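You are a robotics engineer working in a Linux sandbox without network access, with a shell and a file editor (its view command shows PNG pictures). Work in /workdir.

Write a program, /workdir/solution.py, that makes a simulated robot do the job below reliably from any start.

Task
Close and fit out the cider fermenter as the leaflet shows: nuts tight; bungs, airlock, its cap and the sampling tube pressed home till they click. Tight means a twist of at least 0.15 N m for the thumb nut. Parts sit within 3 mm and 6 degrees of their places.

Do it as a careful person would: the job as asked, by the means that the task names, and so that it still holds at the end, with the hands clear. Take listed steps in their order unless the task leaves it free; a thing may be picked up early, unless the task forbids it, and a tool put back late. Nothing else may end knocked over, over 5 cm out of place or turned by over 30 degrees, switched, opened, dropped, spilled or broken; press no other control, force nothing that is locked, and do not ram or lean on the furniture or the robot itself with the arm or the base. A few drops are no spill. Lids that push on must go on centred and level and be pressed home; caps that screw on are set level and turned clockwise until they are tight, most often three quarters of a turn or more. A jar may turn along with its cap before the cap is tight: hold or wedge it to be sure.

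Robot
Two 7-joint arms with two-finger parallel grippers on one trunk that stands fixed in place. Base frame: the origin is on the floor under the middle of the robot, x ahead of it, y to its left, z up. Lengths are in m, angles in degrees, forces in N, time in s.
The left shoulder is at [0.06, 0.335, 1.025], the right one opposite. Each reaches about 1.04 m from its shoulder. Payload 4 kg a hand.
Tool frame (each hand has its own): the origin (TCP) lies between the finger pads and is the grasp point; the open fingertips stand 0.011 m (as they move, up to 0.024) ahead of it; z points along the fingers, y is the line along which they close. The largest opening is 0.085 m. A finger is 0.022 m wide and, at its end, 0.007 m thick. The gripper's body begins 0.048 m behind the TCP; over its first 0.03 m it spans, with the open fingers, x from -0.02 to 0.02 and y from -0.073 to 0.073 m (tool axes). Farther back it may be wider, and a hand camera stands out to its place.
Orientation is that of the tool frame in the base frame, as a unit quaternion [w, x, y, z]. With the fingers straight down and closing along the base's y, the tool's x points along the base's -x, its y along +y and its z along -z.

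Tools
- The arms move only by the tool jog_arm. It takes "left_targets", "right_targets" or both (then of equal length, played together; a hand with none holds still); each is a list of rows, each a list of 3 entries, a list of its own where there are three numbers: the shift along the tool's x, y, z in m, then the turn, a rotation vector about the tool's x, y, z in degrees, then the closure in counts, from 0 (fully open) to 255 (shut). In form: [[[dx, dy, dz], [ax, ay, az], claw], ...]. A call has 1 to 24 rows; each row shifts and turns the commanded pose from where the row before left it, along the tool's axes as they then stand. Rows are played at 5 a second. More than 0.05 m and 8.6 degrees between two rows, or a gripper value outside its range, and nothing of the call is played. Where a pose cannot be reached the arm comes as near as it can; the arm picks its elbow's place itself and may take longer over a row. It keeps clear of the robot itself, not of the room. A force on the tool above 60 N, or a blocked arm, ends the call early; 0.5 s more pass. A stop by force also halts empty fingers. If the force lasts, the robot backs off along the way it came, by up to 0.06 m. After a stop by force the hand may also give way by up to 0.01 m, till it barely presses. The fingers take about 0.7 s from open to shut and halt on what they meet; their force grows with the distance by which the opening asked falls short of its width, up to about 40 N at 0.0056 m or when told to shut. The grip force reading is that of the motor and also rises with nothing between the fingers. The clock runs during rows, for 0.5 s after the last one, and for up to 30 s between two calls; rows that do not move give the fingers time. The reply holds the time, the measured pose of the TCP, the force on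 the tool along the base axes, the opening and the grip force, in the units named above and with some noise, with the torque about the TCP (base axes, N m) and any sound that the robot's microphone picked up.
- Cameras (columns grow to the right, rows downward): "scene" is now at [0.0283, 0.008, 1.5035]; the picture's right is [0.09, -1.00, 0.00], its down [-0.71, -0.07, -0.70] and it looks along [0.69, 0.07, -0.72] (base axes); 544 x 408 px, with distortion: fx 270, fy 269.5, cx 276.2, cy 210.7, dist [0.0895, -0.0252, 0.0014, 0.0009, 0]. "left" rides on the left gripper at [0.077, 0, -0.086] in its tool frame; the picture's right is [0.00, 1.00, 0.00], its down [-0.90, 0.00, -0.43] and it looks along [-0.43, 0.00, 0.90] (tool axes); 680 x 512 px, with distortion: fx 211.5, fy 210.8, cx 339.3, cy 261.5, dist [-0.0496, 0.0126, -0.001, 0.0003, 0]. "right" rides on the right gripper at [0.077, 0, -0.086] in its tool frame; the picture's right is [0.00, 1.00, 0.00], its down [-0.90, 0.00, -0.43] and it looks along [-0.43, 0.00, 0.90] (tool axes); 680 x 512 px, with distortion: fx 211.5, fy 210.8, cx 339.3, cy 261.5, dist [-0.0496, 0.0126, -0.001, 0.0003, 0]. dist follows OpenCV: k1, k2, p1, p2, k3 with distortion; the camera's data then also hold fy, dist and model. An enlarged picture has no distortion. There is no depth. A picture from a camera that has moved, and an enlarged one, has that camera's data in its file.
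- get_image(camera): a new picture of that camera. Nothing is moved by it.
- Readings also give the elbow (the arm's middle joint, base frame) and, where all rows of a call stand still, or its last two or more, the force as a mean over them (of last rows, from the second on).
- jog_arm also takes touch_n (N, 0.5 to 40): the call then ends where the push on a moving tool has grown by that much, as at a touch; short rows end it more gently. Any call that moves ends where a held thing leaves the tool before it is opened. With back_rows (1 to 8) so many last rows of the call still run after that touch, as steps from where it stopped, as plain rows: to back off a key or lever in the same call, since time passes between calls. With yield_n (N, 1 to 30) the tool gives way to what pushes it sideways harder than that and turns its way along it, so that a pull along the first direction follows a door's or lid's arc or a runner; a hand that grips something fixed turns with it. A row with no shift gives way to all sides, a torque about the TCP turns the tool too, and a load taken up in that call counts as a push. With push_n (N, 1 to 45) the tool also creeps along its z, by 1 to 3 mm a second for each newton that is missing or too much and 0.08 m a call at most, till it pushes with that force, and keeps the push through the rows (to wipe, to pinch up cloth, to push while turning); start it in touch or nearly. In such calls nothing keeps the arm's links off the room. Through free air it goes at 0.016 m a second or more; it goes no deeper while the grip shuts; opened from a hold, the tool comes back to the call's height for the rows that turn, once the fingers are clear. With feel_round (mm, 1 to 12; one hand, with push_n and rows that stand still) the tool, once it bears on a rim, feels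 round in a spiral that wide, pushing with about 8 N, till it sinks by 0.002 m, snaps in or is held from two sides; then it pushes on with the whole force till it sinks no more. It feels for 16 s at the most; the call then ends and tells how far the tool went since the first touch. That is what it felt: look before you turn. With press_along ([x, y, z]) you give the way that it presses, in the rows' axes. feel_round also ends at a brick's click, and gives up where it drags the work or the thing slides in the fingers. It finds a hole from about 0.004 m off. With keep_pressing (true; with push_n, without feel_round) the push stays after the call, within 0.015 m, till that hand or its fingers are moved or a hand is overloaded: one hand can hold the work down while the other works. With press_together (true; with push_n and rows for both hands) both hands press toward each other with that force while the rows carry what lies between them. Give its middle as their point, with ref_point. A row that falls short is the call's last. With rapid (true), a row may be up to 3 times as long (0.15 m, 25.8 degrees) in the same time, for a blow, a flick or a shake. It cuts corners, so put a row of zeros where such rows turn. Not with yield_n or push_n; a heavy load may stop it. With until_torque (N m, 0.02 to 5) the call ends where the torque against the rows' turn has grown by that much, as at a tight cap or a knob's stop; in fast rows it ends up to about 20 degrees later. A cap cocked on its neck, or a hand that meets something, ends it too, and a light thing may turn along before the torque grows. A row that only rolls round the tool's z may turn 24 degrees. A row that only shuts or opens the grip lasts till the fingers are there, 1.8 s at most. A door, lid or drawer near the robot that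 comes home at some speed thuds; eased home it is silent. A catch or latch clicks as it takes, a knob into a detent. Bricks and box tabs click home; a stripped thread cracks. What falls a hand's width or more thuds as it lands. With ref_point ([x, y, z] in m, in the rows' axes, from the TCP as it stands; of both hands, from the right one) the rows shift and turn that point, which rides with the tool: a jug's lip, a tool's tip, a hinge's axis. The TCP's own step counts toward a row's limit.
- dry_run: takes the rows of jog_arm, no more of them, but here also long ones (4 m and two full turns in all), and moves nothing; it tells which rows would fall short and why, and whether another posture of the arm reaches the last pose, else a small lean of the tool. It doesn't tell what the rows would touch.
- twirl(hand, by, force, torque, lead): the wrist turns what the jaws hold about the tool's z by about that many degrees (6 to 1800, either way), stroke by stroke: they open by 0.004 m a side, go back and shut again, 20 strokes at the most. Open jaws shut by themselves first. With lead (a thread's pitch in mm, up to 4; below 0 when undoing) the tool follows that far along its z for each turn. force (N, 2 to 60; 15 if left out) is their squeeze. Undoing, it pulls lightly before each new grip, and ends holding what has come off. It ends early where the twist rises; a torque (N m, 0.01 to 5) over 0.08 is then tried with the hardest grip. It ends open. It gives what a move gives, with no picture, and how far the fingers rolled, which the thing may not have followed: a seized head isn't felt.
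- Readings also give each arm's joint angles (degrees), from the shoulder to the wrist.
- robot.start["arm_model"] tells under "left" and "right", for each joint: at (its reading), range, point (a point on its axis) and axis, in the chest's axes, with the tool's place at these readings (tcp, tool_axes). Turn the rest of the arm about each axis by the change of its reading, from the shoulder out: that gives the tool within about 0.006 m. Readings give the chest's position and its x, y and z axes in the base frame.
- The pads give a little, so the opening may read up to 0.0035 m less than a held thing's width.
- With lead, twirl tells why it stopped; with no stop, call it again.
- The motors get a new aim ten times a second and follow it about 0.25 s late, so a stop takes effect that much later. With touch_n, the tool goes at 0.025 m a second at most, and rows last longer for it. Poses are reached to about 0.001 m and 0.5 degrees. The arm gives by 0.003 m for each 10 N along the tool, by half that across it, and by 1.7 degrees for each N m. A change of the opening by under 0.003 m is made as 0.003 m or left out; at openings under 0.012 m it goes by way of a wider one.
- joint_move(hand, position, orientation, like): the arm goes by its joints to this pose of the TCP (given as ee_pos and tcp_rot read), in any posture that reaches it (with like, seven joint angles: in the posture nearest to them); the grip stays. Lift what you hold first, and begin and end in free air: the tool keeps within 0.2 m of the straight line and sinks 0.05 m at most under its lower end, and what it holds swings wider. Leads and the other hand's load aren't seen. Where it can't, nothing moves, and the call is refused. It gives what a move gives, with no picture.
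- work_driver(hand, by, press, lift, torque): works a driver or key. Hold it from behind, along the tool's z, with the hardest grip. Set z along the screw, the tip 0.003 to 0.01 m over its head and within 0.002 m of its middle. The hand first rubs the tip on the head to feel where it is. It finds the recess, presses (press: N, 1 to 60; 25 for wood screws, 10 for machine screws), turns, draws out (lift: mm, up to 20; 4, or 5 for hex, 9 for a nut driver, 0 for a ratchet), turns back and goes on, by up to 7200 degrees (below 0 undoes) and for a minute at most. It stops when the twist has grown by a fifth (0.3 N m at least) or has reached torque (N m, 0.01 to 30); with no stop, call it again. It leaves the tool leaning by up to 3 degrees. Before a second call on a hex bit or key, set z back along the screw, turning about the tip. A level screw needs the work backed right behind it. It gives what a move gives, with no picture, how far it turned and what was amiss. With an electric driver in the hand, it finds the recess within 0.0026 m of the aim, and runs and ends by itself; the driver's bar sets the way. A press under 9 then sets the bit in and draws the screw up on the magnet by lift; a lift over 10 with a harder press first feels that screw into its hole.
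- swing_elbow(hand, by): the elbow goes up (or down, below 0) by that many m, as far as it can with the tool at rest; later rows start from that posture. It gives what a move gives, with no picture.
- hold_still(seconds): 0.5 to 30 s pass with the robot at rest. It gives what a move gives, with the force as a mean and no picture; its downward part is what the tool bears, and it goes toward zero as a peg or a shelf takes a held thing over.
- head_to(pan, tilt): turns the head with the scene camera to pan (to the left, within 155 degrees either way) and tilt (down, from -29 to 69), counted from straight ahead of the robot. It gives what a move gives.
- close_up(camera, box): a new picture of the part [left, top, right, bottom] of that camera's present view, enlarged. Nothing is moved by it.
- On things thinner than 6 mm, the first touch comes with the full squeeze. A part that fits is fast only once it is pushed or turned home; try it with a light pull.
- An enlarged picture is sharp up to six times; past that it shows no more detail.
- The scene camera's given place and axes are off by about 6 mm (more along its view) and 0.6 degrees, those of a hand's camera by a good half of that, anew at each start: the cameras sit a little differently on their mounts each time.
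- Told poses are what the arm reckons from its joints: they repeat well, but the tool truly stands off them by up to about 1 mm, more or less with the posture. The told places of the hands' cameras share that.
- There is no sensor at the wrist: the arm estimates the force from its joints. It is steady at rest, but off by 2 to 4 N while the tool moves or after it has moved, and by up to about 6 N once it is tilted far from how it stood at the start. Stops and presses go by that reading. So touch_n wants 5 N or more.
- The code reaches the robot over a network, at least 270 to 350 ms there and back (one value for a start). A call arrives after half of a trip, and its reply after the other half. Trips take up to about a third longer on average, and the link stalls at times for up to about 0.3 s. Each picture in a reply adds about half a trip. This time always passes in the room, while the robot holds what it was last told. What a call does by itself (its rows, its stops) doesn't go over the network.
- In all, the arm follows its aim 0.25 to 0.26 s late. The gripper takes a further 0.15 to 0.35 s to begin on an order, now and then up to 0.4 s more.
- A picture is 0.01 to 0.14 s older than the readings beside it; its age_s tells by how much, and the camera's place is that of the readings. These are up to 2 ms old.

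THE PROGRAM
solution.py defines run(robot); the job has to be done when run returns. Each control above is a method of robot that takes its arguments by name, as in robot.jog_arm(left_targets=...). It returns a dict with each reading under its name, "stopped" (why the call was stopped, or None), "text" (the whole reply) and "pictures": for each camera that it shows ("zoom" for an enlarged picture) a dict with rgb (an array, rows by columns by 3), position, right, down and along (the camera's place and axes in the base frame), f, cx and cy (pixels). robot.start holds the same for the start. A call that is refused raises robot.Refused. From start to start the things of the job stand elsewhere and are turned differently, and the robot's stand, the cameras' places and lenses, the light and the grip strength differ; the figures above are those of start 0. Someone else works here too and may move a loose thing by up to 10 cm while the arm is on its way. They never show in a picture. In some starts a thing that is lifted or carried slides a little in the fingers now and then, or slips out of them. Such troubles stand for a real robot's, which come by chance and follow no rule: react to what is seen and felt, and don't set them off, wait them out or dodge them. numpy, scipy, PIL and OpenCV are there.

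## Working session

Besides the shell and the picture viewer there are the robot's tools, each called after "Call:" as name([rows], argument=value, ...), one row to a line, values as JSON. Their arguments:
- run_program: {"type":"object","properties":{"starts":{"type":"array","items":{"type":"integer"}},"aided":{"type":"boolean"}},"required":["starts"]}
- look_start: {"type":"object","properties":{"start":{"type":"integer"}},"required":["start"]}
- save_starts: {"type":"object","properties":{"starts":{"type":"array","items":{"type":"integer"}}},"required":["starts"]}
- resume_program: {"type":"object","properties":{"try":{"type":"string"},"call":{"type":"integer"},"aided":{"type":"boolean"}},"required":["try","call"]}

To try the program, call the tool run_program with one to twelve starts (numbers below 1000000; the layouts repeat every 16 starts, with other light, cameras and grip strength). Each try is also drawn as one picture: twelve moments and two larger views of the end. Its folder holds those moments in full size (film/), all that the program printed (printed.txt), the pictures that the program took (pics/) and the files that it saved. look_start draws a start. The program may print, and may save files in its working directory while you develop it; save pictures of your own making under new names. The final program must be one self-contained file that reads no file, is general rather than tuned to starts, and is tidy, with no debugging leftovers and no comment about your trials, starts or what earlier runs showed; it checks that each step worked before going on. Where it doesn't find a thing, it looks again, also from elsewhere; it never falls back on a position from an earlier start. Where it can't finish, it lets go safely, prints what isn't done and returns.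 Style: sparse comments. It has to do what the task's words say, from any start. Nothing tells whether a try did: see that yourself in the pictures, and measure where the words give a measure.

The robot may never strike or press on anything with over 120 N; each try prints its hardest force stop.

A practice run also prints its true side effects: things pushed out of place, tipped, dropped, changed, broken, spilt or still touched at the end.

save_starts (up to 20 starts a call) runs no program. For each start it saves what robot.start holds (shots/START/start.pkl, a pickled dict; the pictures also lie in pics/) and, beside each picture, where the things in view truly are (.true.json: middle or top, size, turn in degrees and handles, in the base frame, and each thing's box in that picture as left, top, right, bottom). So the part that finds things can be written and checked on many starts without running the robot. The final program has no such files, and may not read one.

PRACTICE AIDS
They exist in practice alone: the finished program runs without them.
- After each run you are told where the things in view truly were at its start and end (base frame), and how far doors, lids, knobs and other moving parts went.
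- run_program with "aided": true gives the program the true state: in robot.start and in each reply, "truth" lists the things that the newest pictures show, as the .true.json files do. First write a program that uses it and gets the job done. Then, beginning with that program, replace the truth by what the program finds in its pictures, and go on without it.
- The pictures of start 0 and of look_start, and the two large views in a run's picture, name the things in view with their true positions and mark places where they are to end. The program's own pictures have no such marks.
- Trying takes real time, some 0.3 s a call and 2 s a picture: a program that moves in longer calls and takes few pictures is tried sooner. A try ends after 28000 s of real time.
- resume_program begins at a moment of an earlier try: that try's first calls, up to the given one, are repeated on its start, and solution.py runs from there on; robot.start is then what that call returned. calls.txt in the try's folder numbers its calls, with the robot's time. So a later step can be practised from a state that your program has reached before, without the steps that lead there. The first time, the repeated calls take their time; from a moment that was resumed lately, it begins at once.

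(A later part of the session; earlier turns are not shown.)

Call:
resume_program(try="034_start132", call=173, aided=true)

```text
start 132: the program ran to its end; ended at 752 s after 151 calls; force stops 0; side effects: wj fermenter lid on the floor; wj fermenter lid was dropped, not set down; picture: runs/035_start132/film.png
truly, at the start (base frame, m): cider fermenter middle [0.706, 0.022, 0.828], turned -90.0 degrees; seal ring middle [0.809, -0.425, 0.754], turned -126.0 degrees; fermenter lid middle [0.752, 0.336, 0.771], turned -90.0 degrees; airlock bell middle [0.637, -0.374, 0.767], turned -111.0 degrees; thermometer middle [0.844, -0.281, 0.76], turned -24.0 degrees; thumb nut middle [0.519, 0.215, 0.749], turned 135.0 degrees; thumb nut middle [0.69, 0.159, 0.749], turned 111.0 degrees; red bung middle [0.612, 0.44, 0.764], turned -90.0 degrees; blue bung middle [0.613, 0.388, 0.764], turned -90.0 degrees; yellow bung middle [0.549, 0.306, 0.753], turned 37.0 degrees; airlock body middle [0.58, 0.105, 0.756], turned -153.0 degrees; airlock cap middle [0.587, -0.324, 0.762], turned 80.0 degrees; sampling tube middle [0.721, -0.214, 0.81], turned -96.0 degrees; lid board middle [0.708, 0.336, 0.752], turned -90.0 degrees
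truly, at the end (base frame, m): cider fermenter middle [0.706, 0.022, 0.828], turned -90.0 degrees; seal ring middle [0.695, 0.022, 0.89], turned -28.0 degrees; fermenter lid middle [-0.553, 0.869, 0.009], turned 117.0 degrees; airlock bell middle [0.627, -0.373, 0.767], turned -100.0 degrees; thermometer middle [0.844, -0.281, 0.76], turned -24.0 degrees; thumb nut middle [0.519, 0.215, 0.749], turned 135.0 degrees; thumb nut middle [0.69, 0.159, 0.749], turned 111.0 degrees; red bung middle [0.612, 0.44, 0.764], turned -90.0 degrees; blue bung middle [0.613, 0.388, 0.764], turned -90.0 degrees; yellow bung middle [0.549, 0.306, 0.753], turned 37.0 degrees; airlock body middle [0.58, 0.105, 0.756], turned -153.0 degrees; airlock cap middle [0.587, -0.324, 0.762], turned 80.0 degrees; sampling tube middle [0.721, -0.214, 0.81], turned -96.0 degrees; lid board middle [0.708, 0.336, 0.752], turned -90.0 degrees
/workdir/runs/034_start132/ck_173.pkl 0.6449489742785497 374.3 [[0.6817, 0.3815, 0.9116], [0.5002, -0.52, 1.0997]]
lid False troubles 7 [] t 752.3 cpu 108
```

```bash
cd /workdir && head -30 runs/035_start132/out.txt; ./lg 035_start132 174 215
```

```text
resumed /workdir/runs/034_start132/ck_173.pkl 374.3 374.1
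   locate lid [0.761 0.296 0.771] m0.84 err [0.3 0.2 0. ] tilt 165/165 # 177
   choose lid c2.1 left tilt 180 w34 HO # 177
   seize left ('lid', 0.0331) # 184
Trouble: the lid slipped out of the fingers.
      at check_load:2078 < lift_out:2068 < take:2086 < fetch:2106 < install:2632 Trouble call 185
== checkpoint trouble: call 185 t=399.6 cpu=8
   find lid [0.7922 0.2837 0.7606] # 192
   locate lid [0.792 0.283 0.761] m0.92 err [0.  0.3 0.6] tilt 179/179 # 196
   choose lid c2.1 left tilt 180 w34 HO # 196
   seize left ('lid', 0.0331) # 203
Trouble: the lid slipped out of the fingers.
      at check_load:2078 < lift_out:2068 < take:2086 < fetch:2106 < install:2632 Trouble call 204
== checkpoint trouble: call 204 t=450.4 cpu=23
   find lid [0.809  0.2791 0.7649] # 211
   locate lid [0.809 0.279 0.765] m0.85 err [0.  0.7 0.7] tilt 168/168 # 215
   choose lid c2.6 left tilt 160 w34 HO # 215
   seize left ('lid', 0.0339) # 222
Trouble: the lid slipped out of the fingers.
      at check_load:2078 < lift_out:2068 < take:2086 < fetch:2106 < install:2632 Trouble call 223
== checkpoint trouble: call 223 t=499.8 cpu=38
   find lid [0.8341 0.2822 0.7606] # 230
   locate lid [0.835 0.282 0.761] m0.90 err [0.6 0.4 0.7] tilt 179/179 # 235
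   choose lid c3.6 left tilt 170 w34 HO # 235
   seize left ('lid', 0.0331) # 243
Trouble: the lid cannot change hands.
      at pass_over:2257 < w:2818 < take:2089 < fetch:2106 < install:2632 Trouble call 245
== checkpoint trouble: call 245 t=552.5 cpu=54
GIVING UP it failed too often
#174 jm left {to [0.682, 0.381, 0.911], } rows=0 t=376.0 p=[0.6818, 0.3815, 0.9115] q=[-39, 53, -36, 70, -9, 58, 8] F=[0.9, 0.7, -0.3] gap=0.04 | 
#175 close_up  {'camera': 'left', 
#176 jm left {to [0.736, 0.28, 0.943], } rows=0 t=379.4 p=[0.7366, 0.2797, 0.9429] q=[3, 56, -18, 39, 25, 84, 35] F=[0.1, 1.5, -0.9] gap=0.04 | 
#177 close_up  {'camera': 'left', 
>>    locate lid [0.761 0.296 0.771] m0.84 err [0.3 0.2 0. ] tilt 165/165 # 177
>>    choose lid c2.1 left tilt 180 w34 HO # 177
#178 jog left {} rows=2 t=387.8 p=[0.7365, 0.2798, 0.9428] q=[3, 56, -18, 39, 25, 84, 35] F=[0.3, 1.5, -1.1] gap=0.0447 | 
#179 jm left {to [0.666, 0.294, 0.844], } rows=0 t=390.6 p=[0.6652, 0.2943, 0.8433] q=[-14, 49, -20, 75, 0, 52, -1] F=[-0.5, -0.1, -0.2] gap=0.0447 | 
#180 jog left {} rows=1 t=391.6 p=[0.6673, 0.2902, 0.8294] q=[-14, 50, -19, 75, 1, 50, -1] F=[-1.1, -0.1, 0.1] gap=0.0447 | 
#181 close_up  {'camera': 'left', 
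#182 jog left {} rows=2 t=393.4 p=[0.6691, 0.2858, 0.8095] q=[-13, 52, -19, 75, 1, 48, -1] F=[0.2, 0.7, -0.7] gap=0.0447 | 
#183 jog left {'touch_n': 7} rows=9 t=396.0 p=[0.6716, 0.2789, 0.7849] q=[-13, 55, -19, 76, 1, 46, -1] F=[-1.0, 0.7, -0.7] gap=0.0447 | 
#184 jog left {} rows=2 t=397.8 p=[0.6715, 0.2793, 0.7853] q=[-13, 55, -19, 76, 1, 46, -1] F=[-0.5, 0.5, -0.6] gap=0.0331 | 
>>    seize left ('lid', 0.0331) # 184
#185 jog left {} rows=24 t=399.6 p=[0.6715, 0.2795, 0.8341] q=[-13, 50, -19, 74, 0, 51, -1] F=[-1.1, 1.3, -1.1] gap=0.0 | stopped in row 7 (left hand): the held thing left the tool
>> Trouble: the lid slipped out of the fingers.
>>       at check_load:2078 < lift_out:2068 < take:2086 < fetch:2106 < install:2632 Trouble call 185
>> == checkpoint trouble: call 185 t=399.6 cpu=8
#186 hold_still  {'seconds': 1.0}
#187 jog left {} rows=2 t=403.2 p=[0.6715, 0.2794, 0.8338] q=[-13, 50, -19, 74, 0, 51, -1] F=[-0.2, 1.6, -1.4] gap=0.0444 | 
#188 jog left {} rows=4 t=404.8 p=[0.667, 0.2895, 0.8722] q=[-14, 47, -20, 73, 0, 56, -1] F=[-0.6, -0.4, -1.3] gap=0.0444 | 
#189 jm left {to [0.626, 0.343, 0.954], } rows=0 t=407.0 p=[0.625, 0.3435, 0.9545] q=[-31, 29, -29, 98, -7, 32, -6] F=[-0.6, -0.6, -1.7] gap=0.0444 | 
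#190 close_up  {'camera': 'left', 
#191 jm left {to [0.702, 0.227, 0.982], } rows=0 t=411.3 p=[0.7017, 0.2267, 0.9817] q=[14, 52, -16, 43, 34, 88, 8] F=[-0.5, 1.1, -0.6] gap=0.0444 | 
#192 close_up  {'camera': 'left', 
>>    find lid [0.7922 0.2837 0.7606] # 192
#193 jm left {to [0.751, 0.322, 0.925], } rows=0 t=421.4 p=[0.7505, 0.3228, 0.9254] q=[-13, 54, -18, 47, -1, 72, -19] F=[-0.2, 0.3, -1.2] gap=0.0444 | 
#194 close_up  {'camera': 'left', 
#195 jm left {to [0.692, 0.277, 0.903], } rows=0 t=427.1 p=[0.6921, 0.2765, 0.9035] q=[-5, 36, -24, 102, 82, 26, 52] F=[-1.0, 0.1, -0.4] gap=0.0444 | 
#196 close_up  {'camera': 'left', 
>>    locate lid [0.792 0.283 0.761] m0.92 err [0.  0.3 0.6] tilt 179/179 # 196
>>    choose lid c2.1 left tilt 180 w34 HO # 196
#197 jog left {} rows=2 t=436.7 p=[0.6924, 0.2766, 0.9036] q=[-5, 36, -24, 102, 81, 26, 52] F=[-0.9, 0.0, -0.4] gap=0.0444 | 
#198 jm left {to [0.704, 0.279, 0.842], } rows=0 t=441.1 p=[0.7039, 0.2784, 0.8412] q=[-2, 59, -17, 51, 15, 74, -3] F=[0.0, 1.1, 1.3] gap=0.0444 | 
#199 jog left {} rows=1 t=442.2 p=[0.7035, 0.2791, 0.827] q=[-2, 60, -17, 52, 15, 72, -3] F=[-0.4, 0.0, -0.7] gap=0.0444 | 
#200 close_up  {'camera': 'left', 
#201 jog left {} rows=2 t=444.1 p=[0.703, 0.2792, 0.8066] q=[-2, 61, -16, 53, 16, 69, -4] F=[-0.1, 1.1, 0.4] gap=0.0444 | 
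#202 jog left {'touch_n': 7} rows=9 t=446.7 p=[0.702, 0.2794, 0.7812] q=[-2, 62, -16, 54, 16, 66, -4] F=[0.4, 0.9, 1.2] gap=0.0444 | 
#203 jog left {} rows=2 t=448.5 p=[0.7021, 0.2798, 0.7815] q=[-2, 62, -16, 54, 16, 66, -4] F=[0.1, 1.7, 1.8] gap=0.0331 | 
>>    seize left ('lid', 0.0331) # 203
#204 jog left {} rows=24 t=450.4 p=[0.7022, 0.2795, 0.8313] q=[-2, 59, -16, 52, 15, 72, -3] F=[-0.3, 0.5, -0.7] gap=0.0 | stopped in row 7 (left hand): the held thing left the tool
>> Trouble: the lid slipped out of the fingers.
>>       at check_load:2078 < lift_out:2068 < take:2086 < fetch:2106 < install:2632 Trouble call 204
>> == checkpoint trouble: call 204 t=450.4 cpu=23
#205 hold_still  {'seconds': 1.0}
#206 jog left {} rows=2 t=454.0 p=[0.7023, 0.2796, 0.8315] q=[-2, 59, -16, 52, 15, 72, -3] F=[-0.3, 1.3, -1.1] gap=0.0447 | 
#207 jog left {} rows=4 t=455.6 p=[0.7028, 0.2794, 0.8715] q=[-1, 57, -16, 49, 14, 77, -2] F=[-0.6, 0.3, -1.5] gap=0.0447 | 
#208 jm left {to [0.678, 0.324, 0.968], } rows=0 t=458.2 p=[0.6777, 0.3245, 0.9683] q=[-22, 35, -22, 82, -5, 46, -32] F=[0.0, 0.5, -1.8] gap=0.0447 | 
#209 close_up  {'camera': 'left', 
#210 jm left {to [0.722, 0.225, 0.982], } rows=0 t=462.1 p=[0.7217, 0.2247, 0.9823] q=[13, 52, -17, 43, 36, 85, 17] F=[0.7, 1.0, -0.2] gap=0.0447 | 
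#211 close_up  {'camera': 'left', 
>>    find lid [0.809  0.2791 0.7649] # 211
#212 jm left {to [0.745, 0.325, 0.92], } rows=0 t=472.1 p=[0.745, 0.3259, 0.9209] q=[-17, 48, -19, 63, -5, 55, -4] F=[-0.3, -0.4, -1.4] gap=0.0447 | 
#213 close_up  {'camera': 'left', 
#214 jm left {to [0.709, 0.272, 0.908], } rows=0 t=477.8 p=[0.7094, 0.2719, 0.9079] q=[-4, 37, -22, 99, 77, 26, 57] F=[-1.7, -1.0, -0.5] gap=0.0447 | 
#215 close_up  {'camera': 'left', 
>>    locate lid [0.809 0.279 0.765] m0.85 err [0.  0.7 0.7] tilt 168/168 # 215
>>    choose lid c2.6 left tilt 160 w34 HO # 215
```

```bash
cd /workdir && cat src/c_parts.py; sed -n 30,70p runs/035_start132/out.txt; ./lg 035_start132 243 262
```

```text
# ---------------------------------------------------------------- the things of the job

SEAT, LID_LEVEL, BOARD = 0.1456, 0.1546, 0.010
STUDS = np.array([[-0.083, 0, 0], [0.083, 0, 0]])
LID_PLATE, PORT_TOP, PLUG = 0.008, 0.0185, 0.014
PORTS = {"red": (90, 16.5, 11.0), "blue": (210, 14.8, 9.4), "yellow": (330, 13.05, 7.7)}
BOARD_HALF = np.array([0.135, 0.14])
HOLDERS = {"red": (-105, 19, 11.5), "blue": (-53, 17, 9.9), "yellow": (-1, 15.7, 8.2)}
NUTS = ("first nut", "second nut")


def port_at(colour):
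    return 0.031 * heading(float(PORTS[colour][0]))


def make_jar():
    flange = Slab(eared_disc(70, 14, 83, 80), 131.8, 145.6, "white", bore=62)
    rim = Round([(48.7, 131.8), (66, 131.8), (66, 148.6), (62.5, 148.6), (60.7, 146.6), (60.7, 145.6), (48.7, 145.6)],
                "white", quiet=(0, 1, 4), lines=[(66, 145.6)])
    pin = Round([(0, 145.6), (3.86, 145.6), (3.86, 172), (2.5, 175), (0, 175)], "black", (0, 80), quiet=(2,))
    pieces = [flange, rim, pin, rod(64, 0, 130, plain=True)]
    for at in STUDS[:, :2] * 1000:
        stud = [(0, 154.6), (3, 154.6), (3, 170.4), (2, 171.9), (0, 171.9)]
        pieces += [rod(9, 145.6, 154.6, at=at), Round(stud, at=at, quiet=(2,), lines=[(3, 160.9)])]
    jar = Shape(*pieces)
    jar.main, jar.hollow = rim, True
    return jar


def make_lid():
    pieces = [Plate(eared_disc(66, 14, 83, 80), 0, 8.1, "white")]
    for colour, (_, outer, inner) in PORTS.items():
        collar = [(inner, 8.1), (outer, 8.1), (outer, 18.5), (inner + 0.8, 18.5), (inner, 17.7)]
        pieces.append(Round(collar, at=port_at(colour)[:2] * 1000, quiet=(0, 3), lines=[(outer, 12.5), (inner, 0)]))
    for at, r in (((-83, 0), 3.64), ((83, 0), 3.64), ((0, 80), 4.6)):
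        pieces.append(Round([(r, 7), (r + 1, 7), (r + 1, 8.1), (r, 8.1)], at=at, quiet=(0, 1, 2), lines=[(r, 0)]))
    return Shape(*pieces)


def make_board(posts, rails=()):
    corners = np.array([[-1, -1], [1, -1], [1, 1], [-1, 1]])
    pieces = [Round([(bore, 10), (r, 10), (r, top), (bore, top)], "wood", at, quiet=(0,)) for at, r, bore, top in posts]
    pieces += [Slab(at + corners * (4, 35), 10, 22, plain=True) for at in rails]
    return Shape(Slab(corners * BOARD_HALF * 1000, 0, 10, "board"), *pieces)


def make_bung(colour, head, bore):
    plug = PORTS[colour][2]
    profile = [(bore, 0), (plug - 1.8, 0), (plug, 6), (plug, 14), (head, 14), (head, 26), (head - 1, 27),
               (bore + 1.5, 27), (bore, 25.1)]
    return Shape(Round(profile, colour, quiet=(0,)))


def make_shapes():
    jar = make_jar()
    nut = Shape(Round([(3.3, 0), (7, 0), (7, 6), (3.3, 6)], "brass", quiet=(3,)),
                Round([(3.3, 6), (12.9, 6), (12.9, 18), (3.3, 18)], "black", quiet=(0,)))
    body = [(0, 0), (2.4, 0), (4, 2.6), (4, 23), (6.7, 23), (16, 29), (16, 66), (14.5, 66), (14.5, 32), (4, 32),
            (4, 71.2), (2.6, 74), (0, 74)]
    bell = [(6.6, 1.2), (8.4, 0), (8.8, 0), (9.3, 0.4), (9.3, 33.4), (0, 33.4), (0, 30.3), (6.6, 30.3)]
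    dial = [(0, 104), (18.9, 104), (18.9, 115), (17.9, 116), (0, 116)]
    shapes = {
        "jar": jar,
        "studs": Shape(*jar.pieces[5::2]),
        "lid board": make_board([((x, -95), r, bore, 25) for x, r, bore in HOLDERS.values()], [(-50, 30), (50, 30)]),
        "airlock board": make_board([((-95, 0), 11, 4.5, 80), ((-95, 90), 9.6, 2.8, 80), ((-95, -90), 11.5, 4.8, 34)]),
        "lid": make_lid(),
        "seal ring": Shape(Round([(50.3, 0), (60.2, 0), (60.2, 8.8), (50.3, 8.8)], "orange")),
        "airlock cap": Shape(Round([(16.4, 0), (19.5, 0), (19.5, 22.6), (18.1, 24), (0, 24), (0, 21), (16.4, 21)], "red")),
        "red bung": make_bung("red", 15, 4.45),
        "blue bung": make_bung("blue", 12.9, 2.4),
        "yellow bung": make_bung("yellow", 11.3, 3.9),
        "bell": Shape(Round(bell, "green", lines=[(9.3, 30.3)], quiet=(1, 7))),
        "sampling tube": Shape(Round([(0, 0), (2.4, 0), (3.5, 2.5), (3.5, 88), (0, 88)], quiet=(3,)),
                               Round([(0, 88), (8, 88), (8, 107), (5, 110), (0, 110)], "black"),
                               Round([(0, 110), (3.6, 110), (3.6, 114.5), (2.6, 120), (0, 120)])),
        "airlock body": Shape(Round(body, "pale", quiet=(2, 8, 9, 10), lines=[(16, 32)])),
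        "thermometer": Shape(Round([(0, 0), (1.2, 0), (1.95, 2.5), (1.95, 95), (0, 95)], "pale", quiet=(2,)),
                             rod(6.2, 95, 104), Round(dial, "pale", lines=[(17, 116)], quiet=(3,))),
    }
    return {**shapes, **{name: nut for name in NUTS}}


class Fitting:
    """Where a part belongs on the one that takes it, how deep it goes in, and where it may be held.

    Bands are (bottom, top, width) or (bottom, top, width, x, y); spares serve only to pass the part to the other hand.
    The fingers stay above the part's level "keep", and let go of it "drop" above its place; it may stick "rest" above that.
    A part that clicks home has a level and an opening at which the fingertips can press on it."""

    def __init__(self, parent, at, entry, keep, bands, spares=(), lean=60, drop=0.0, rest=0.0, pressed=()):
        self.parent, self.at, self.entry, self.keep = parent, pose(p=at), entry / 1000, keep / 1000
        self.bands, self.spares, self.lean, self.drop, self.rest = list(bands), list(spares), lean, drop / 1000, rest / 1000
        self.pressed = [size / 1000 for size in pressed]


def make_fittings():
    collars = [(8.1, 18.5, 2 * PORTS[c][1], *port_at(c)[:2] * 1000) for c in PORTS]
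    fittings = {
        "seal ring": Fitting("jar", UP * SEAT, 3, 1.5, [(0, 8.8, 11.2, 0, 54.6)], lean=30, drop=2.5),
        "lid": Fitting("jar", UP * LID_LEVEL, 20.4, 8.1, collars, lean=40),
    }
    for name, stud in zip(NUTS, STUDS):
        fittings[name] = Fitting("jar", stud + UP * (LID_LEVEL + LID_PLATE), 9.4, 0, [(6, 18, 27)], [(0, 6, 14)], lean=20, rest=6)
    for colour, head in (("red", 30), ("blue", 25.8), ("yellow", 22.6)):
        fittings[colour + " bung"] = Fitting("lid", port_at(colour) + UP * (PORT_TOP - PLUG), 14, 14.5, [(14, 26, head)],
                                             [(5, 14, 2 * PORTS[colour][2])], rest=11.5, pressed=(27, 13))
    stem = [(z, z + 28, 4) for z in (12, 40, 68)]
    fittings.update({
        "airlock body": Fitting("red bung", UP * 0.0036, 23.4, 24, [(29, 50, 32), (45, 66, 32)], [(3, 23, 8)],
                                rest=18, pressed=(66, 24)),
        "bell": Fitting("airlock body", UP * 0.0435, 26, 21, [(17, 33, 18.8)], [(0, 17, 18.8)], lean=70, drop=3),
        "airlock cap": Fitting("airlock body", UP * 0.0595, 6.5, -5, [(0, 23, 39)], rest=5, pressed=(24, 13)),
        "thermometer": Fitting("blue bung", UP * -0.068, 95, 96, [(104, 116, 38)], stem, lean=70),
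        "sampling tube": Fitting("yellow bung", UP * -0.062, 89, 89, [(88, 107, 16)], [(z, z + 28, 7) for z in (30, 58)],
                                 rest=8, pressed=(120, 0)),
    })
    return fittings
#243 jog left {} rows=2 t=545.3 p=[0.7442, 0.2568, 0.7869] q=[0, 60, -15, 59, 19, 53, -22] F=[-1.5, 0.1, -0.3] gap=0.0331 | 
>>    seize left ('lid', 0.0331) # 243
#244 jog left {} rows=24 t=550.8 p=[0.7427, 0.2571, 0.9762] q=[1, 51, -16, 43, 15, 78, -18] F=[-0.3, 0.3, -3.2] gap=0.0267 | 
#245 jog left {} rows=4 t=552.5 p=[0.6913, 0.2574, 1.0055] q=[-1, 42, -19, 56, 16, 75, -21] F=[-0.8, 0.3, -2.2] gap=0.0267 | 
>> Trouble: the lid cannot change hands.
>>       at pass_over:2257 < w:2818 < take:2089 < fetch:2106 < install:2632 Trouble call 245
>> == checkpoint trouble: call 245 t=552.5 cpu=54
>> GIVING UP it failed too often
#246 hold_still  {'seconds': 1.0}
#247 jm left {to [0.5, 0.52, 1.1], } rows=0 t=560.1 p=[0.5228, 0.5104, 1.0982] q=[-88, 22, -72, 94, 3, 50, 35] F=[-0.1, -0.5, -1.2] gap=0.0 | heard: thud ; stopped (left hand): the held thing left the tool
#248 hold_still  {'seconds': 1.0}
#249 jog left {} rows=2 t=563.8 p=[0.5226, 0.5091, 1.0982] q=[-88, 22, -72, 94, 3, 50, 35] F=[-0.6, 0.0, -0.9] gap=0.0447 | 
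#250 jog left {} rows=4 t=565.4 p=[0.5013, 0.5122, 1.132] q=[-95, 19, -76, 92, 0, 56, 38] F=[-0.1, -0.8, -2.0] gap=0.0447 | 
#251 jm left {to [0.503, 0.541, 0.962], } rows=0 t=567.6 p=[0.5029, 0.5411, 0.9614] q=[-74, 36, -50, 94, -1, 53, 15] F=[-1.1, 0.2, 0.5] gap=0.0447 | 
#252 close_up  {'camera': 'left', 
#253 jm left {to [0.5, 0.425, 0.973], } rows=0 t=570.9 p=[0.4993, 0.4247, 0.9729] q=[-50, 17, -49, 112, 30, 39, 51] F=[-0.1, -0.1, -0.5] gap=0.0447 | 
#254 close_up  {'camera': 'left', 
#255 jm left {to [0.436, 0.52, 0.944], } rows=0 t=576.1 p=[0.4355, 0.521, 0.9438] q=[-92, 30, -61, 115, -4, 35, 45] F=[-0.9, 0.6, -1.7] gap=0.0447 | 
#256 close_up  {'camera': 'left', 
#257 jm left {to [0.559, 0.401, 0.981], } rows=0 t=580.3 p=[0.5585, 0.4008, 0.9805] q=[-31, 34, -50, 88, 42, 71, 29] F=[-0.2, 1.6, 0.6] gap=0.0447 | 
#258 close_up  {'camera': 'left', 
#259 jm left {to [0.611, 0.138, 1.038], } rows=0 t=588.8 p=[0.6118, 0.1385, 1.0381] q=[-26, 33, -54, 86, 10, 46, 33] F=[-0.7, 1.4, -0.2] gap=0.0447 | 
#260 close_up  {'camera': 'left', 
#261 jm right {to [0.55, -0.279, 1.008], } rows=0 t=597.9 p=[0.5502, -0.2792, 1.007] q=[-54, 31, -59, 100, -5, 44, 23] F=[0.4, -1.3, -0.6] gap=0.0215 | 
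#262 close_up  {'camera': 'right', 
```

```bash
cd /workdir && cat src/g_paths.py; grep -n "class Gripper" -A62 src/b_shapes.py
```

```text
# ---------------------------------------------------------------- getting about

class Thing:
    def __init__(self, name, shape, T):
        self.name, self.shape, self.T = name, shape, T

    @property
    def points(self):
        return apply(self.T, self.shape.skin(0.004))

    @property
    def middle(self):
        return apply(self.T, self.shape.middle)


class Mover(Rig):
    """Moves the arms so that they keep off the table and what stands on it."""

    MARGIN = 0.025

    def __init__(self, robot):
        super().__init__(robot)
        self.things, self.clutter, self.table = {}, {"cloth": np.zeros((0, 3))}, None
        self.held = {hand: None for hand in HANDS}
        self.claims = {hand: [] for hand in HANDS}
        self.dice, self.strictness, self.tried, self.disturbed = np.random.default_rng(0), 1.0, [], False

    def obstacles(self, *without, fine=False):
        clouds = [apply(t.T, t.shape.skin(0.002 if fine and t.shape.round else 0.004))
                  for name, t in self.things.items() if name not in without]
        return np.vstack(clouds + [points for name, points in self.clutter.items() if name not in without] + [np.zeros((1, 3))])

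    def balls(self, hand, joints, gap=None, fingers=True):
        """Centres and radii of balls that cover the arm and its load, in each posture."""
        T, elbow, wrist = self.arms[hand].forward(joints)
        balls = hand_balls(self.gap(hand) if gap is None else gap)[0 if fingers else 8:]
        if self.held[hand] and fingers:
            load = self.held[hand].points
            load = load[np.unique(np.round(load / 0.012), axis=0, return_index=True)[1]]
            balls = np.vstack([balls, np.column_stack([load, np.full(len(load), 0.004)])])
        shoulder = self.arms[hand].shoulder
        links = [wrist + s * (elbow - wrist) for s in np.linspace(0.15, 1, 6)]
        links += [elbow + s * (shoulder - elbow) for s in (0.2, 0.4)]
        centres = np.concatenate([apply(T, balls[:, :3]), np.stack(links, 1)], 1)
        return centres, np.concatenate([balls[:, 3], np.full(len(links), 0.055)])

    def busy(self, hand):
        return bool(self.held[hand] or self.claims[hand])

    def room_for(self, hand, aside=False, without=(), alone=False):
        """A function that tells how much room the arm has in each of some postures.

        The other arm counts as parked if this one is to be alone, or if it is idle and may be set aside."""
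        tree = cKDTree(self.obstacles(*without), balanced_tree=False, compact_nodes=False)
        other = OTHER[hand]
        parked = alone or (aside and not self.busy(other))
        postures = [self.parking(other)[1]] if parked else [self.joints(other), *self.claims[other]]
        others, sizes = self.balls(other, np.array(postures))
        others, sizes = others.reshape(-1, 3), np.tile(sizes, len(postures))

        def room(joints, gap=None, fingers=True):
            centres, radii = self.balls(hand, joints, gap, fingers)
            free = np.minimum(tree.query(centres, distance_upper_bound=0.1)[0], 0.1)
            free = np.minimum(free, centres[..., 2] - self.table)
            apart = cdist(centres.reshape(-1, 3), others) - sizes
            free = np.minimum(free, apart.min(1).reshape(free.shape) - 0.015)
            trunk = np.maximum(centres[..., 0] - 0.15, np.abs(centres[..., 1]) - 0.2)
            return (np.minimum(free, trunk) - radii).min(1)
        return room

    def way(self, hand, goal, detour):
        """A short clear way through a net of random postures, or None."""
        arm, room = self.arms[hand], self.room_for(hand)
        ends = np.array([self.joints(hand), goal])
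        places, spare = arm.forward(ends)[0][:, :3, 3], room(ends)
        edge = min(*places[:, 0], 0.6) - 0.02 if self.held[hand] else -1

        def clear(postures):
            tcp = arm.forward(postures)[0][:, :3, 3]
            need = np.minimum((spare + 0.25 * cdist(tcp, places)).min(1) - 0.003, self.MARGIN)
            return (room(postures) > need) & (tcp[:, 0] > edge)

        def passable(a, b):
            postures = np.linspace(a, b, int(np.abs(b - a).max() / 2.5) + 2)
            return clear(postures[2::6]).all() and clear(postures).all() if len(postures) > 2 else True

        if not detour and passable(*ends):
            return [goal]
        for spread in (12, 25, 35):
            shares = np.clip(self.dice.uniform(-0.4, 1.4, (260, 1)), 0, 1)
            nodes = ends[0] + shares * (goal - ends[0])
            nodes += (self.parking(hand)[1] - nodes) * self.dice.uniform(0, 1, (260, 1)) ** 4 * (spread > 12)
            nodes += spread * self.dice.uniform(0.2, 1, (260, 1)) * self.dice.normal([0, -0.6, 0, 0, 0, 0, 0], 1, (260, 7))
            nodes = np.clip(nodes, arm.limits[:, 0] + 6, arm.limits[:, 1] - 6)
            nodes = np.vstack([ends, nodes[clear(nodes)][:130]])
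            lengths, known = cdist(nodes, nodes, "chebyshev") + 0.2 * cdist(nodes, nodes, "cityblock") + 15, set()
            lengths[0, 1] = 0
            for _ in range(400):
                before, chain = dijkstra(lengths, indices=0, return_predecessors=True)[1], [1]
                while chain[-1] > 0:
                    chain.append(before[chain[-1]])
                if chain[-1] < 0:
                    break
                for b, a in zip(chain, chain[1:]):
                    if (a, b) not in known and not passable(nodes[a], nodes[b]):
                        lengths[a, b] = lengths[b, a] = 0
                        break
                    known.add((a, b))
                else:
                    return list(nodes[chain[-2::-1]])

    def legs(self, hand, a, b):
        """Splits a straight way in joint space into legs that stay near their chords."""
        tcp = self.arms[hand].forward(np.linspace(a, b, 15))[0][:, :3, 3]
        if norm(tcp - np.linspace(tcp[0], tcp[-1], 15)).max() < 0.14 and tcp[:, 2].min() > min(tcp[0, 2], tcp[-1, 2]) - 0.03:
            return [b]
        return self.legs(hand, a, (a + b) / 2) + self.legs(hand, (a + b) / 2, b)

    def stride(self, hand, T, goal):
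        """One leg of a way; a leg that the robot does not accept whole is gone in halves."""
        start, before = self.joints(hand), self.tool(hand)
        half = (start + goal) / 2
        try:
            stopped = self.swing(hand, T, goal)["stopped"]
        except Refusal:
            if np.abs(goal - half).max() < 8:
                raise
            self.stride(hand, self.arms[hand].forward(half)[0], half)
            return self.stride(hand, T, goal)
        if stopped and re.search("force|blocked", stopped):
            with suppress(Refusal):
                self.swing(hand, before, start)
            self.disturbed = True
            raise JarLost(f"the {hand} arm met something on its way")
        if stopped:
            raise Trouble(f"the {hand} arm was stopped on its way: {stopped}")

    def travel(self, hand, T, goal=None, alone=False):
        """Moves through joint space; the other arm makes way if it has to."""
        arm = self.arms[hand]
        if goal is None:
            goal, cost = (x[0] for x in arm.solve(T, self.joints(hand)))
            if not np.isfinite(cost):
                raise NoWay(f"the {hand} hand cannot reach its goal")
        if not alone and not self.busy(OTHER[hand]):
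            way = np.linspace(self.joints(hand), goal, 12)[2:]
            if np.any(self.room_for(hand)(way) < np.minimum(self.room_for(hand, True)(way) - 0.001, self.MARGIN)):
                self.park(OTHER[hand])
        for attempt in range(4):
            start = self.joints(hand)
            way = self.way(hand, goal, attempt > 0)
            if way is None:
                break
            stops = [q for a, b in zip([start] + way, way) for q in self.legs(hand, a, b)]
            with suppress(Refusal):
                for q in stops[:-1]:
                    self.stride(hand, arm.forward(q)[0], q)
                return self.stride(hand, T, goal)
        raise NoWay(f"no clear way for the {hand} arm")

    def look(self, hand, target, sights, distances, spread=0.0, faults=None):
        """Brings the hand's camera to look at the target along one of the sights; faults weigh against each."""
        sights = np.atleast_2d(sights)
        faults = np.zeros(len(sights)) if faults is None else faults
        half = np.degrees(np.arctan(spread / min(distances)))
        poses, costs = [], []
        for line, fault in zip(sights, faults):
            base = rot(line, np.arange(0, 360, 30.0)) @ tool_axes(azimuth(line), angle(line, -UP))
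            for aim in np.unique(np.clip([0, 20, 40], half - 18, max(40 - half, half - 18))):
                R = base @ rot([0, 1, 0], aim)
                poses += [pose(R, target - d * line - R @ CAMERA_AT) for d in distances]
                costs += [np.full(len(R), fault + 4 * (d - distances[0])) for d in distances]
        poses = np.vstack(poses)
        joints, cost = self.arms[hand].solve(poses, self.joints(hand))
        cost += np.concatenate(costs)
        cost += 3 * np.maximum(-poses[:, 1, 3] * SIDE[hand], 0) + 1.5 * np.maximum(poses[:, 2, 2], 0)
        ranks, room, found = np.argsort(cost)[:np.isfinite(cost).sum()], self.room_for(hand, True), {}
        while len(ranks) and cost[ranks[0]] < min(found.values(), default=np.inf):
            some, ranks = ranks[:300], ranks[300:]
            spare = room(joints[some], MAX_GAP)
            some, spare = some[spare > self.MARGIN], spare[spare > self.MARGIN]
            if len(some):
                blocked = self.room_for(hand)(joints[some], MAX_GAP) < self.MARGIN
                found.update(zip(some, cost[some] + 1.5 * blocked + 1.5 * np.maximum(1 - spare / 0.06, 0)))
        for _ in range(3):
            if found:
                best = min(found, key=found.get)
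                try:
                    return self.travel(hand, poses[best], joints[best])
                except NoWay:
                    found = {k: cost for k, cost in found.items() if np.abs(joints[k] - joints[best]).max() > 35}
        raise NoWay(f"the {hand} hand finds no place to look from")

    def parking(self, hand):
        T = pose(tool_axes(-15.0 * SIDE[hand], 35.0), [0.5, 0.52 * SIDE[hand], self.table + 0.36])
        return T, self.arms[hand].solve(T)[0][0]

    def park(self, hand):
        T, joints = self.parking(hand)
        if np.abs(self.joints(hand) - joints).max() > 8:
            self.travel(hand, T, joints, alone=True)
```

```bash
cd /workdir && grep -n "class Gripper" src/*; sed -n '/^def fingertip/,/^class Arm/p' src/f_rig.py | head -90; sed -n '/^class Rig/,$p' src/f_rig.py; grep -n "def eared_disc" -A14 src/b_shapes.py; grep -n "def tool_axes" -A6 src/*.py
```

```text
src/f_rig.py:10:class Gripper:
def fingertip(gap):
    """How far the fingertips stand ahead of the TCP."""
    return 0.024 - 0.057 + np.sqrt(0.057 ** 2 - (gap / 2 - 0.006) ** 2)


class Gripper:
    """Boxes round the fingers, the palm, the camera and the wrist, in the tool frame."""

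    solid = True

    def __init__(self, gap, camera=True, tip=None):
        g, tip = gap / 2, fingertip(gap) if tip is None else tip
        finger = [[-0.011, g, tip - 0.038, 0.011, g + 0.007, tip],
                  [-0.0075, g + 0.007, tip - 0.036, 0.0075, g + 0.0135, tip - 0.008],
                  [-0.0135, g + 0.002, tip - 0.052, 0.0135, g + 0.018, tip - 0.034],
                  [-0.0195, g - 0.004, tip - 0.078, 0.0195, g + 0.027, tip - 0.048]]
        boxes = np.array(finger + [[a, -e, c, d, -b, f] for a, b, c, d, e, f in finger])
        body = [[-0.02, -0.063 - g / 4, -0.105, 0.02, 0.063 + g / 4, -0.05],
                [-0.036, -0.043, -0.15, 0.036, 0.043, -0.08],
                [-0.058, -0.025, -0.125, -0.02, 0.025, -0.076],
                [-0.045, -0.045, -0.35, 0.045, 0.045, -0.14]]
        lens = [[0.02, -0.025, -0.13, 0.102, 0.025, -0.076], [0.02, -0.048, -0.175, 0.085, 0.048, -0.128]]
        boxes = np.vstack([boxes, body] + lens * camera)
        self.centres, self.halves = (boxes[:, :3] + boxes[:, 3:]) / 2, (boxes[:, 3:] - boxes[:, :3]) / 2
        signs = np.array([[x, y, z] for x in (-1, 1) for y in (-1, 1) for z in (-1, 1)])
        self.corners = self.centres[:, None] + self.halves[:, None] * signs

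    def tightness(self, points, strictness=1.0):
        """Zero if the points are well clear of the hand, more as they come close, and infinite if they are in its way."""
        points = points[(np.abs(points[:, 1]) < 0.1) & (points[:, 2] < 0.04) & (np.abs(points[:, 0] - 0.02) < 0.1)]
        out = np.maximum(np.abs(points[:, None] - self.centres) - self.halves, 0)
        least = np.array([1.5, 1.2, 2, 2.5] * 2 + [4, 6, 6, 8, 6, 8])[:len(self.centres)] / 1000 * strictness
        share = (np.sqrt(np.einsum("ijk,ijk->ij", out, out).min(0, initial=1.0)) / least).min()
        return np.inf if share < 1 else 1.5 * max(1 - (share - 1) / 3, 0) ** 2

    def skin(self):
        points = []
        for centre, half in zip(self.centres, self.halves):
            counts = (half * 2 / (0.003 if half[1] < 0.016 else 0.008)).astype(int) + 2
            grid = np.stack(np.meshgrid(*[np.linspace(-1, 1, n) for n in counts]), -1).reshape(-1, 3)
            points.append(centre + half * grid[np.abs(grid).max(1) == 1])
        return np.vstack(points)

    def hides(self, points, eye):
        rays = (eye - points)[:, None] + 1e-12
        a = (self.centres - self.halves - 0.0005 - points[:, None]) / rays
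        b = (self.centres + self.halves + 0.0005 - points[:, None]) / rays
        enter, leave = np.minimum(a, b).max(-1), np.maximum(a, b).min(-1)
        return ((enter < leave) & (leave > 0) & (enter < 1)).any(1)


def hand_balls(gap):
    """Balls (x, y, z, radius) that cover the hand, in the tool frame."""
    g, tip = gap / 2, fingertip(gap)
    half = [[0, g + 0.004, tip - 0.01, 0.015], [0, g + 0.008, tip - 0.032, 0.018], [0, g + 0.012, tip - 0.06, 0.026],
            [0, 0.045, -0.08, 0.033], [0.06, 0.025, -0.15, 0.036]]
    middle = [[0, 0, z, 0.05] for z in (-0.1, -0.135, -0.175, -0.22, -0.265, -0.31)]
    middle += [[0.078, 0, -0.1, 0.034], [-0.04, 0, -0.1, 0.034]]
    return np.array([[x, side * y, z, r] for x, y, z, r in half for side in (1, -1)] + middle)


class Rig:
    """The robot's controls, in poses of the base frame."""

    def __init__(self, robot):
        self.robot, self.state, self.clicked = robot, robot.start, False
        self.arms = {hand: Arm(hand, robot.start) for hand in HANDS}
        self.claw = {hand: 0 for hand in HANDS}
        self.aims = {hand: self.tool(hand) for hand in HANDS}
        self.lenses = robot.start["pictures"]
        self.mounts = {camera: np.eye(4) for camera in self.lenses}
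        self.whites = {camera: None for camera in self.lenses}

    def call(self, name, **arguments):
        try:
            reply = getattr(self.robot, name)(**arguments)
        except self.robot.Refused as refusal:
            raise Refusal(f"{name} was refused: {refusal}") from None
        if "time" in reply:
            self.state = reply
        self.clicked |= bool(re.search("heard:.*(snap|click)", reply["text"]))
        return reply

    def tool(self, hand):
        w, x, y, z = self.state[hand + "_tcp_rot"]
        return pose(Rotation.from_quat([x, y, z, w]).as_matrix(), self.state[hand + "_ee_pos"])

    def joints(self, hand):
        return np.array(self.state[hand + "_joint angles"], float)

class Rig:
    """The robot's controls, in poses of the base frame."""

    def __init__(self, robot):
        self.robot, self.state, self.clicked = robot, robot.start, False
        self.arms = {hand: Arm(hand, robot.start) for hand in HANDS}
        self.claw = {hand: 0 for hand in HANDS}
        self.aims = {hand: self.tool(hand) for hand in HANDS}
        self.lenses = robot.start["pictures"]
        self.mounts = {camera: np.eye(4) for camera in self.lenses}
        self.whites = {camera: None for camera in self.lenses}

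    def call(self, name, **arguments):
        try:
            reply = getattr(self.robot, name)(**arguments)
        except self.robot.Refused as refusal:
            raise Refusal(f"{name} was refused: {refusal}") from None
        if "time" in reply:
            self.state = reply
        self.clicked |= bool(re.search("heard:.*(snap|click)", reply["text"]))
        return reply

    def tool(self, hand):
        w, x, y, z = self.state[hand + "_tcp_rot"]
        return pose(Rotation.from_quat([x, y, z, w]).as_matrix(), self.state[hand + "_ee_pos"])

    def joints(self, hand):
        return np.array(self.state[hand + "_joint angles"], float)

    def gap(self, hand):
        return float(self.state[hand + "_finger_gap"])

    def rows(self, hand, path, step):
        A, rows = self.aims[hand], []
        for B in path:
            D = inv(A) @ B
            if norm(D[:3, 3]) > 0.2:
                raise Trouble(f"the {hand} hand is far from where it should be")
            count = int(max(norm(D[:3, 3]) / step, np.degrees(norm(rotvec(D[:3, :3]))) / 8)) + 1
            stops = [between(A, B, k / count) for k in range(count + 1)]
            for D in (inv(P) @ Q for P, Q in zip(stops, stops[1:])):
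                rows.append([D[:3, 3].tolist(), np.degrees(rotvec(D[:3, :3])).tolist(), self.claw[hand]])
            A = B
        return rows

    def play(self, hand, rows, **options):
        """Plays rows, and keeps track of the commanded pose from which the next ones will count."""
        for k in range(0, len(rows), 24):
            reply = self.call("jog_arm", **{hand + "_targets": rows[k:k + 24]}, **options)
            for shift, turn, _ in rows[k:k + 24]:
                self.aims[hand] = self.aims[hand] @ pose(Rotation.from_rotvec(turn, degrees=True).as_matrix(), shift)
            if reply["stopped"] or {"push_n", "yield_n"} & set(options):
                self.aims[hand] = self.tool(hand)
            if reply["stopped"]:
                break
        return reply

    def still(self, hand, count):
        return [[[0, 0, 0], [0, 0, 0], self.claw[hand]]] * count

    def slide(self, hand, *path, step=0.04, **options):
        return self.play(hand, self.rows(hand, path, step), **options)

    def settle(self, hand, T, step=0.02):
        """Goes to a pose in free air, and makes up for what the arm fell short."""
        for _ in range(3):
            reply = self.slide(hand, T, step=step)
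            off = inv(self.tool(hand)) @ T
            there = norm(off[:3, 3]) < 0.0012 and norm(rotvec(off[:3, :3])) < 0.01
            self.aims[hand] = between(self.aims[hand], self.tool(hand), 0.25 if there else 0.8)
            if reply["stopped"] or there:
                break
        if reply["stopped"] or norm(off[:3, 3]) > 0.003:
            raise Trouble(f"the {hand} hand did not get to its place ({reply['stopped']})")

    def open_to(self, hand, gap):
        self.claw[hand] = int(np.clip(round(255 * (1 - gap / MAX_GAP)), 0, 255))
        return self.play(hand, self.still(hand, 2))

    def swing(self, hand, T, joints):
        x, y, z, w = Rotation.from_matrix(T[:3, :3]).as_quat()
        reply = self.call("joint_move", hand=hand, position=T[:3, 3].tolist(), orientation=[w, x, y, z], like=joints.tolist())
        self.aims[hand] = self.tool(hand) if reply["stopped"] else T.copy()
        return reply

    def camera_pose(self, camera):
        if camera in HANDS:
            return self.tool(camera) @ pose(CAMERA_AXES, CAMERA_AT)
        lens = self.lenses[camera]
        return pose(np.column_stack([lens[k] for k in ("right", "down", "along")]), lens["position"])

    def picture(self, camera, points, border=0.01):
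        """An enlarged view round the points."""
        lens, X = self.lenses[camera], apply(inv(self.camera_pose(camera)), np.atleast_2d(points))
        xy = X[:, :2] / np.maximum(X[:, 2:], 0.01)
        r2 = np.minimum(np.sum(xy ** 2, 1, keepdims=True), 3.5)
        uv = [lens["cx"], lens["cy"]] + lens["f"] * xy * (1 + lens["dist"][0] * r2 + lens["dist"][1] * r2 ** 2)
        size, middle = np.array(lens["rgb"].shape[1::-1]), (uv.min(0) + uv.max(0)) / 2
        if X[:, 2].min() < 0.02 or np.any((middle < 0) | (middle > size)):
            raise Trouble(f"the {camera} camera does not see the place")
        share = np.clip(((np.ptp(uv, axis=0) + 2 * lens["f"] * border / X[:, 2].mean()) / size).max(), 1 / 6, 0.95)
        corner = np.clip(middle - share * size / 2, 0, size * (1 - share))
        box = [int(v) for v in (*corner, *(corner + share * size))]
        picture = self.call("close_up", camera=camera, box=box)["pictures"]["zoom"]
        hands = [(Gripper(self.gap(hand), hand != camera), self.tool(hand)) for hand in HANDS]
        return View(camera, picture, self.mounts[camera], hands, self.whites[camera])

    def pictures(self, cameras, points, border=0.01):
        """Views from those of the cameras that see the points."""
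        views = []
        for camera in cameras:
            with suppress(Trouble):
                views.append(self.picture(camera, points, border))
        return views
223:def eared_disc(radius, ear, stud, pin):
224-    """The outline of the lid, and of the flange under it."""
225-    slant, neck = np.degrees(np.arctan2(stud, pin)), np.degrees(np.arcsin(ear / radius))
226-    return (arc((0, 0), radius, 180 + neck, 360 - neck, 40) + arc((stud, 0), ear, -90, slant)
227-            + arc((0, pin), ear, slant, 180 - slant) + arc((-stud, 0), ear, 180 - slant, 270))
src/a_base.py:106:def tool_axes(towards, tilt):
src/a_base.py-107-    """Fingers tilted from straight down towards an azimuth, the camera on that side."""
src/a_base.py-108-    return rot(UP, towards) @ rot([0, 1, 0], -tilt) @ np.diag([1.0, -1.0, -1.0])
src/a_base.py-109-
src/a_base.py-110-
src/a_base.py-111-def between(A, B, s):
src/a_base.py-112-    turn = Rotation.from_rotvec(s * rotvec(A[:3, :3].T @ B[:3, :3])).as_matrix()
```

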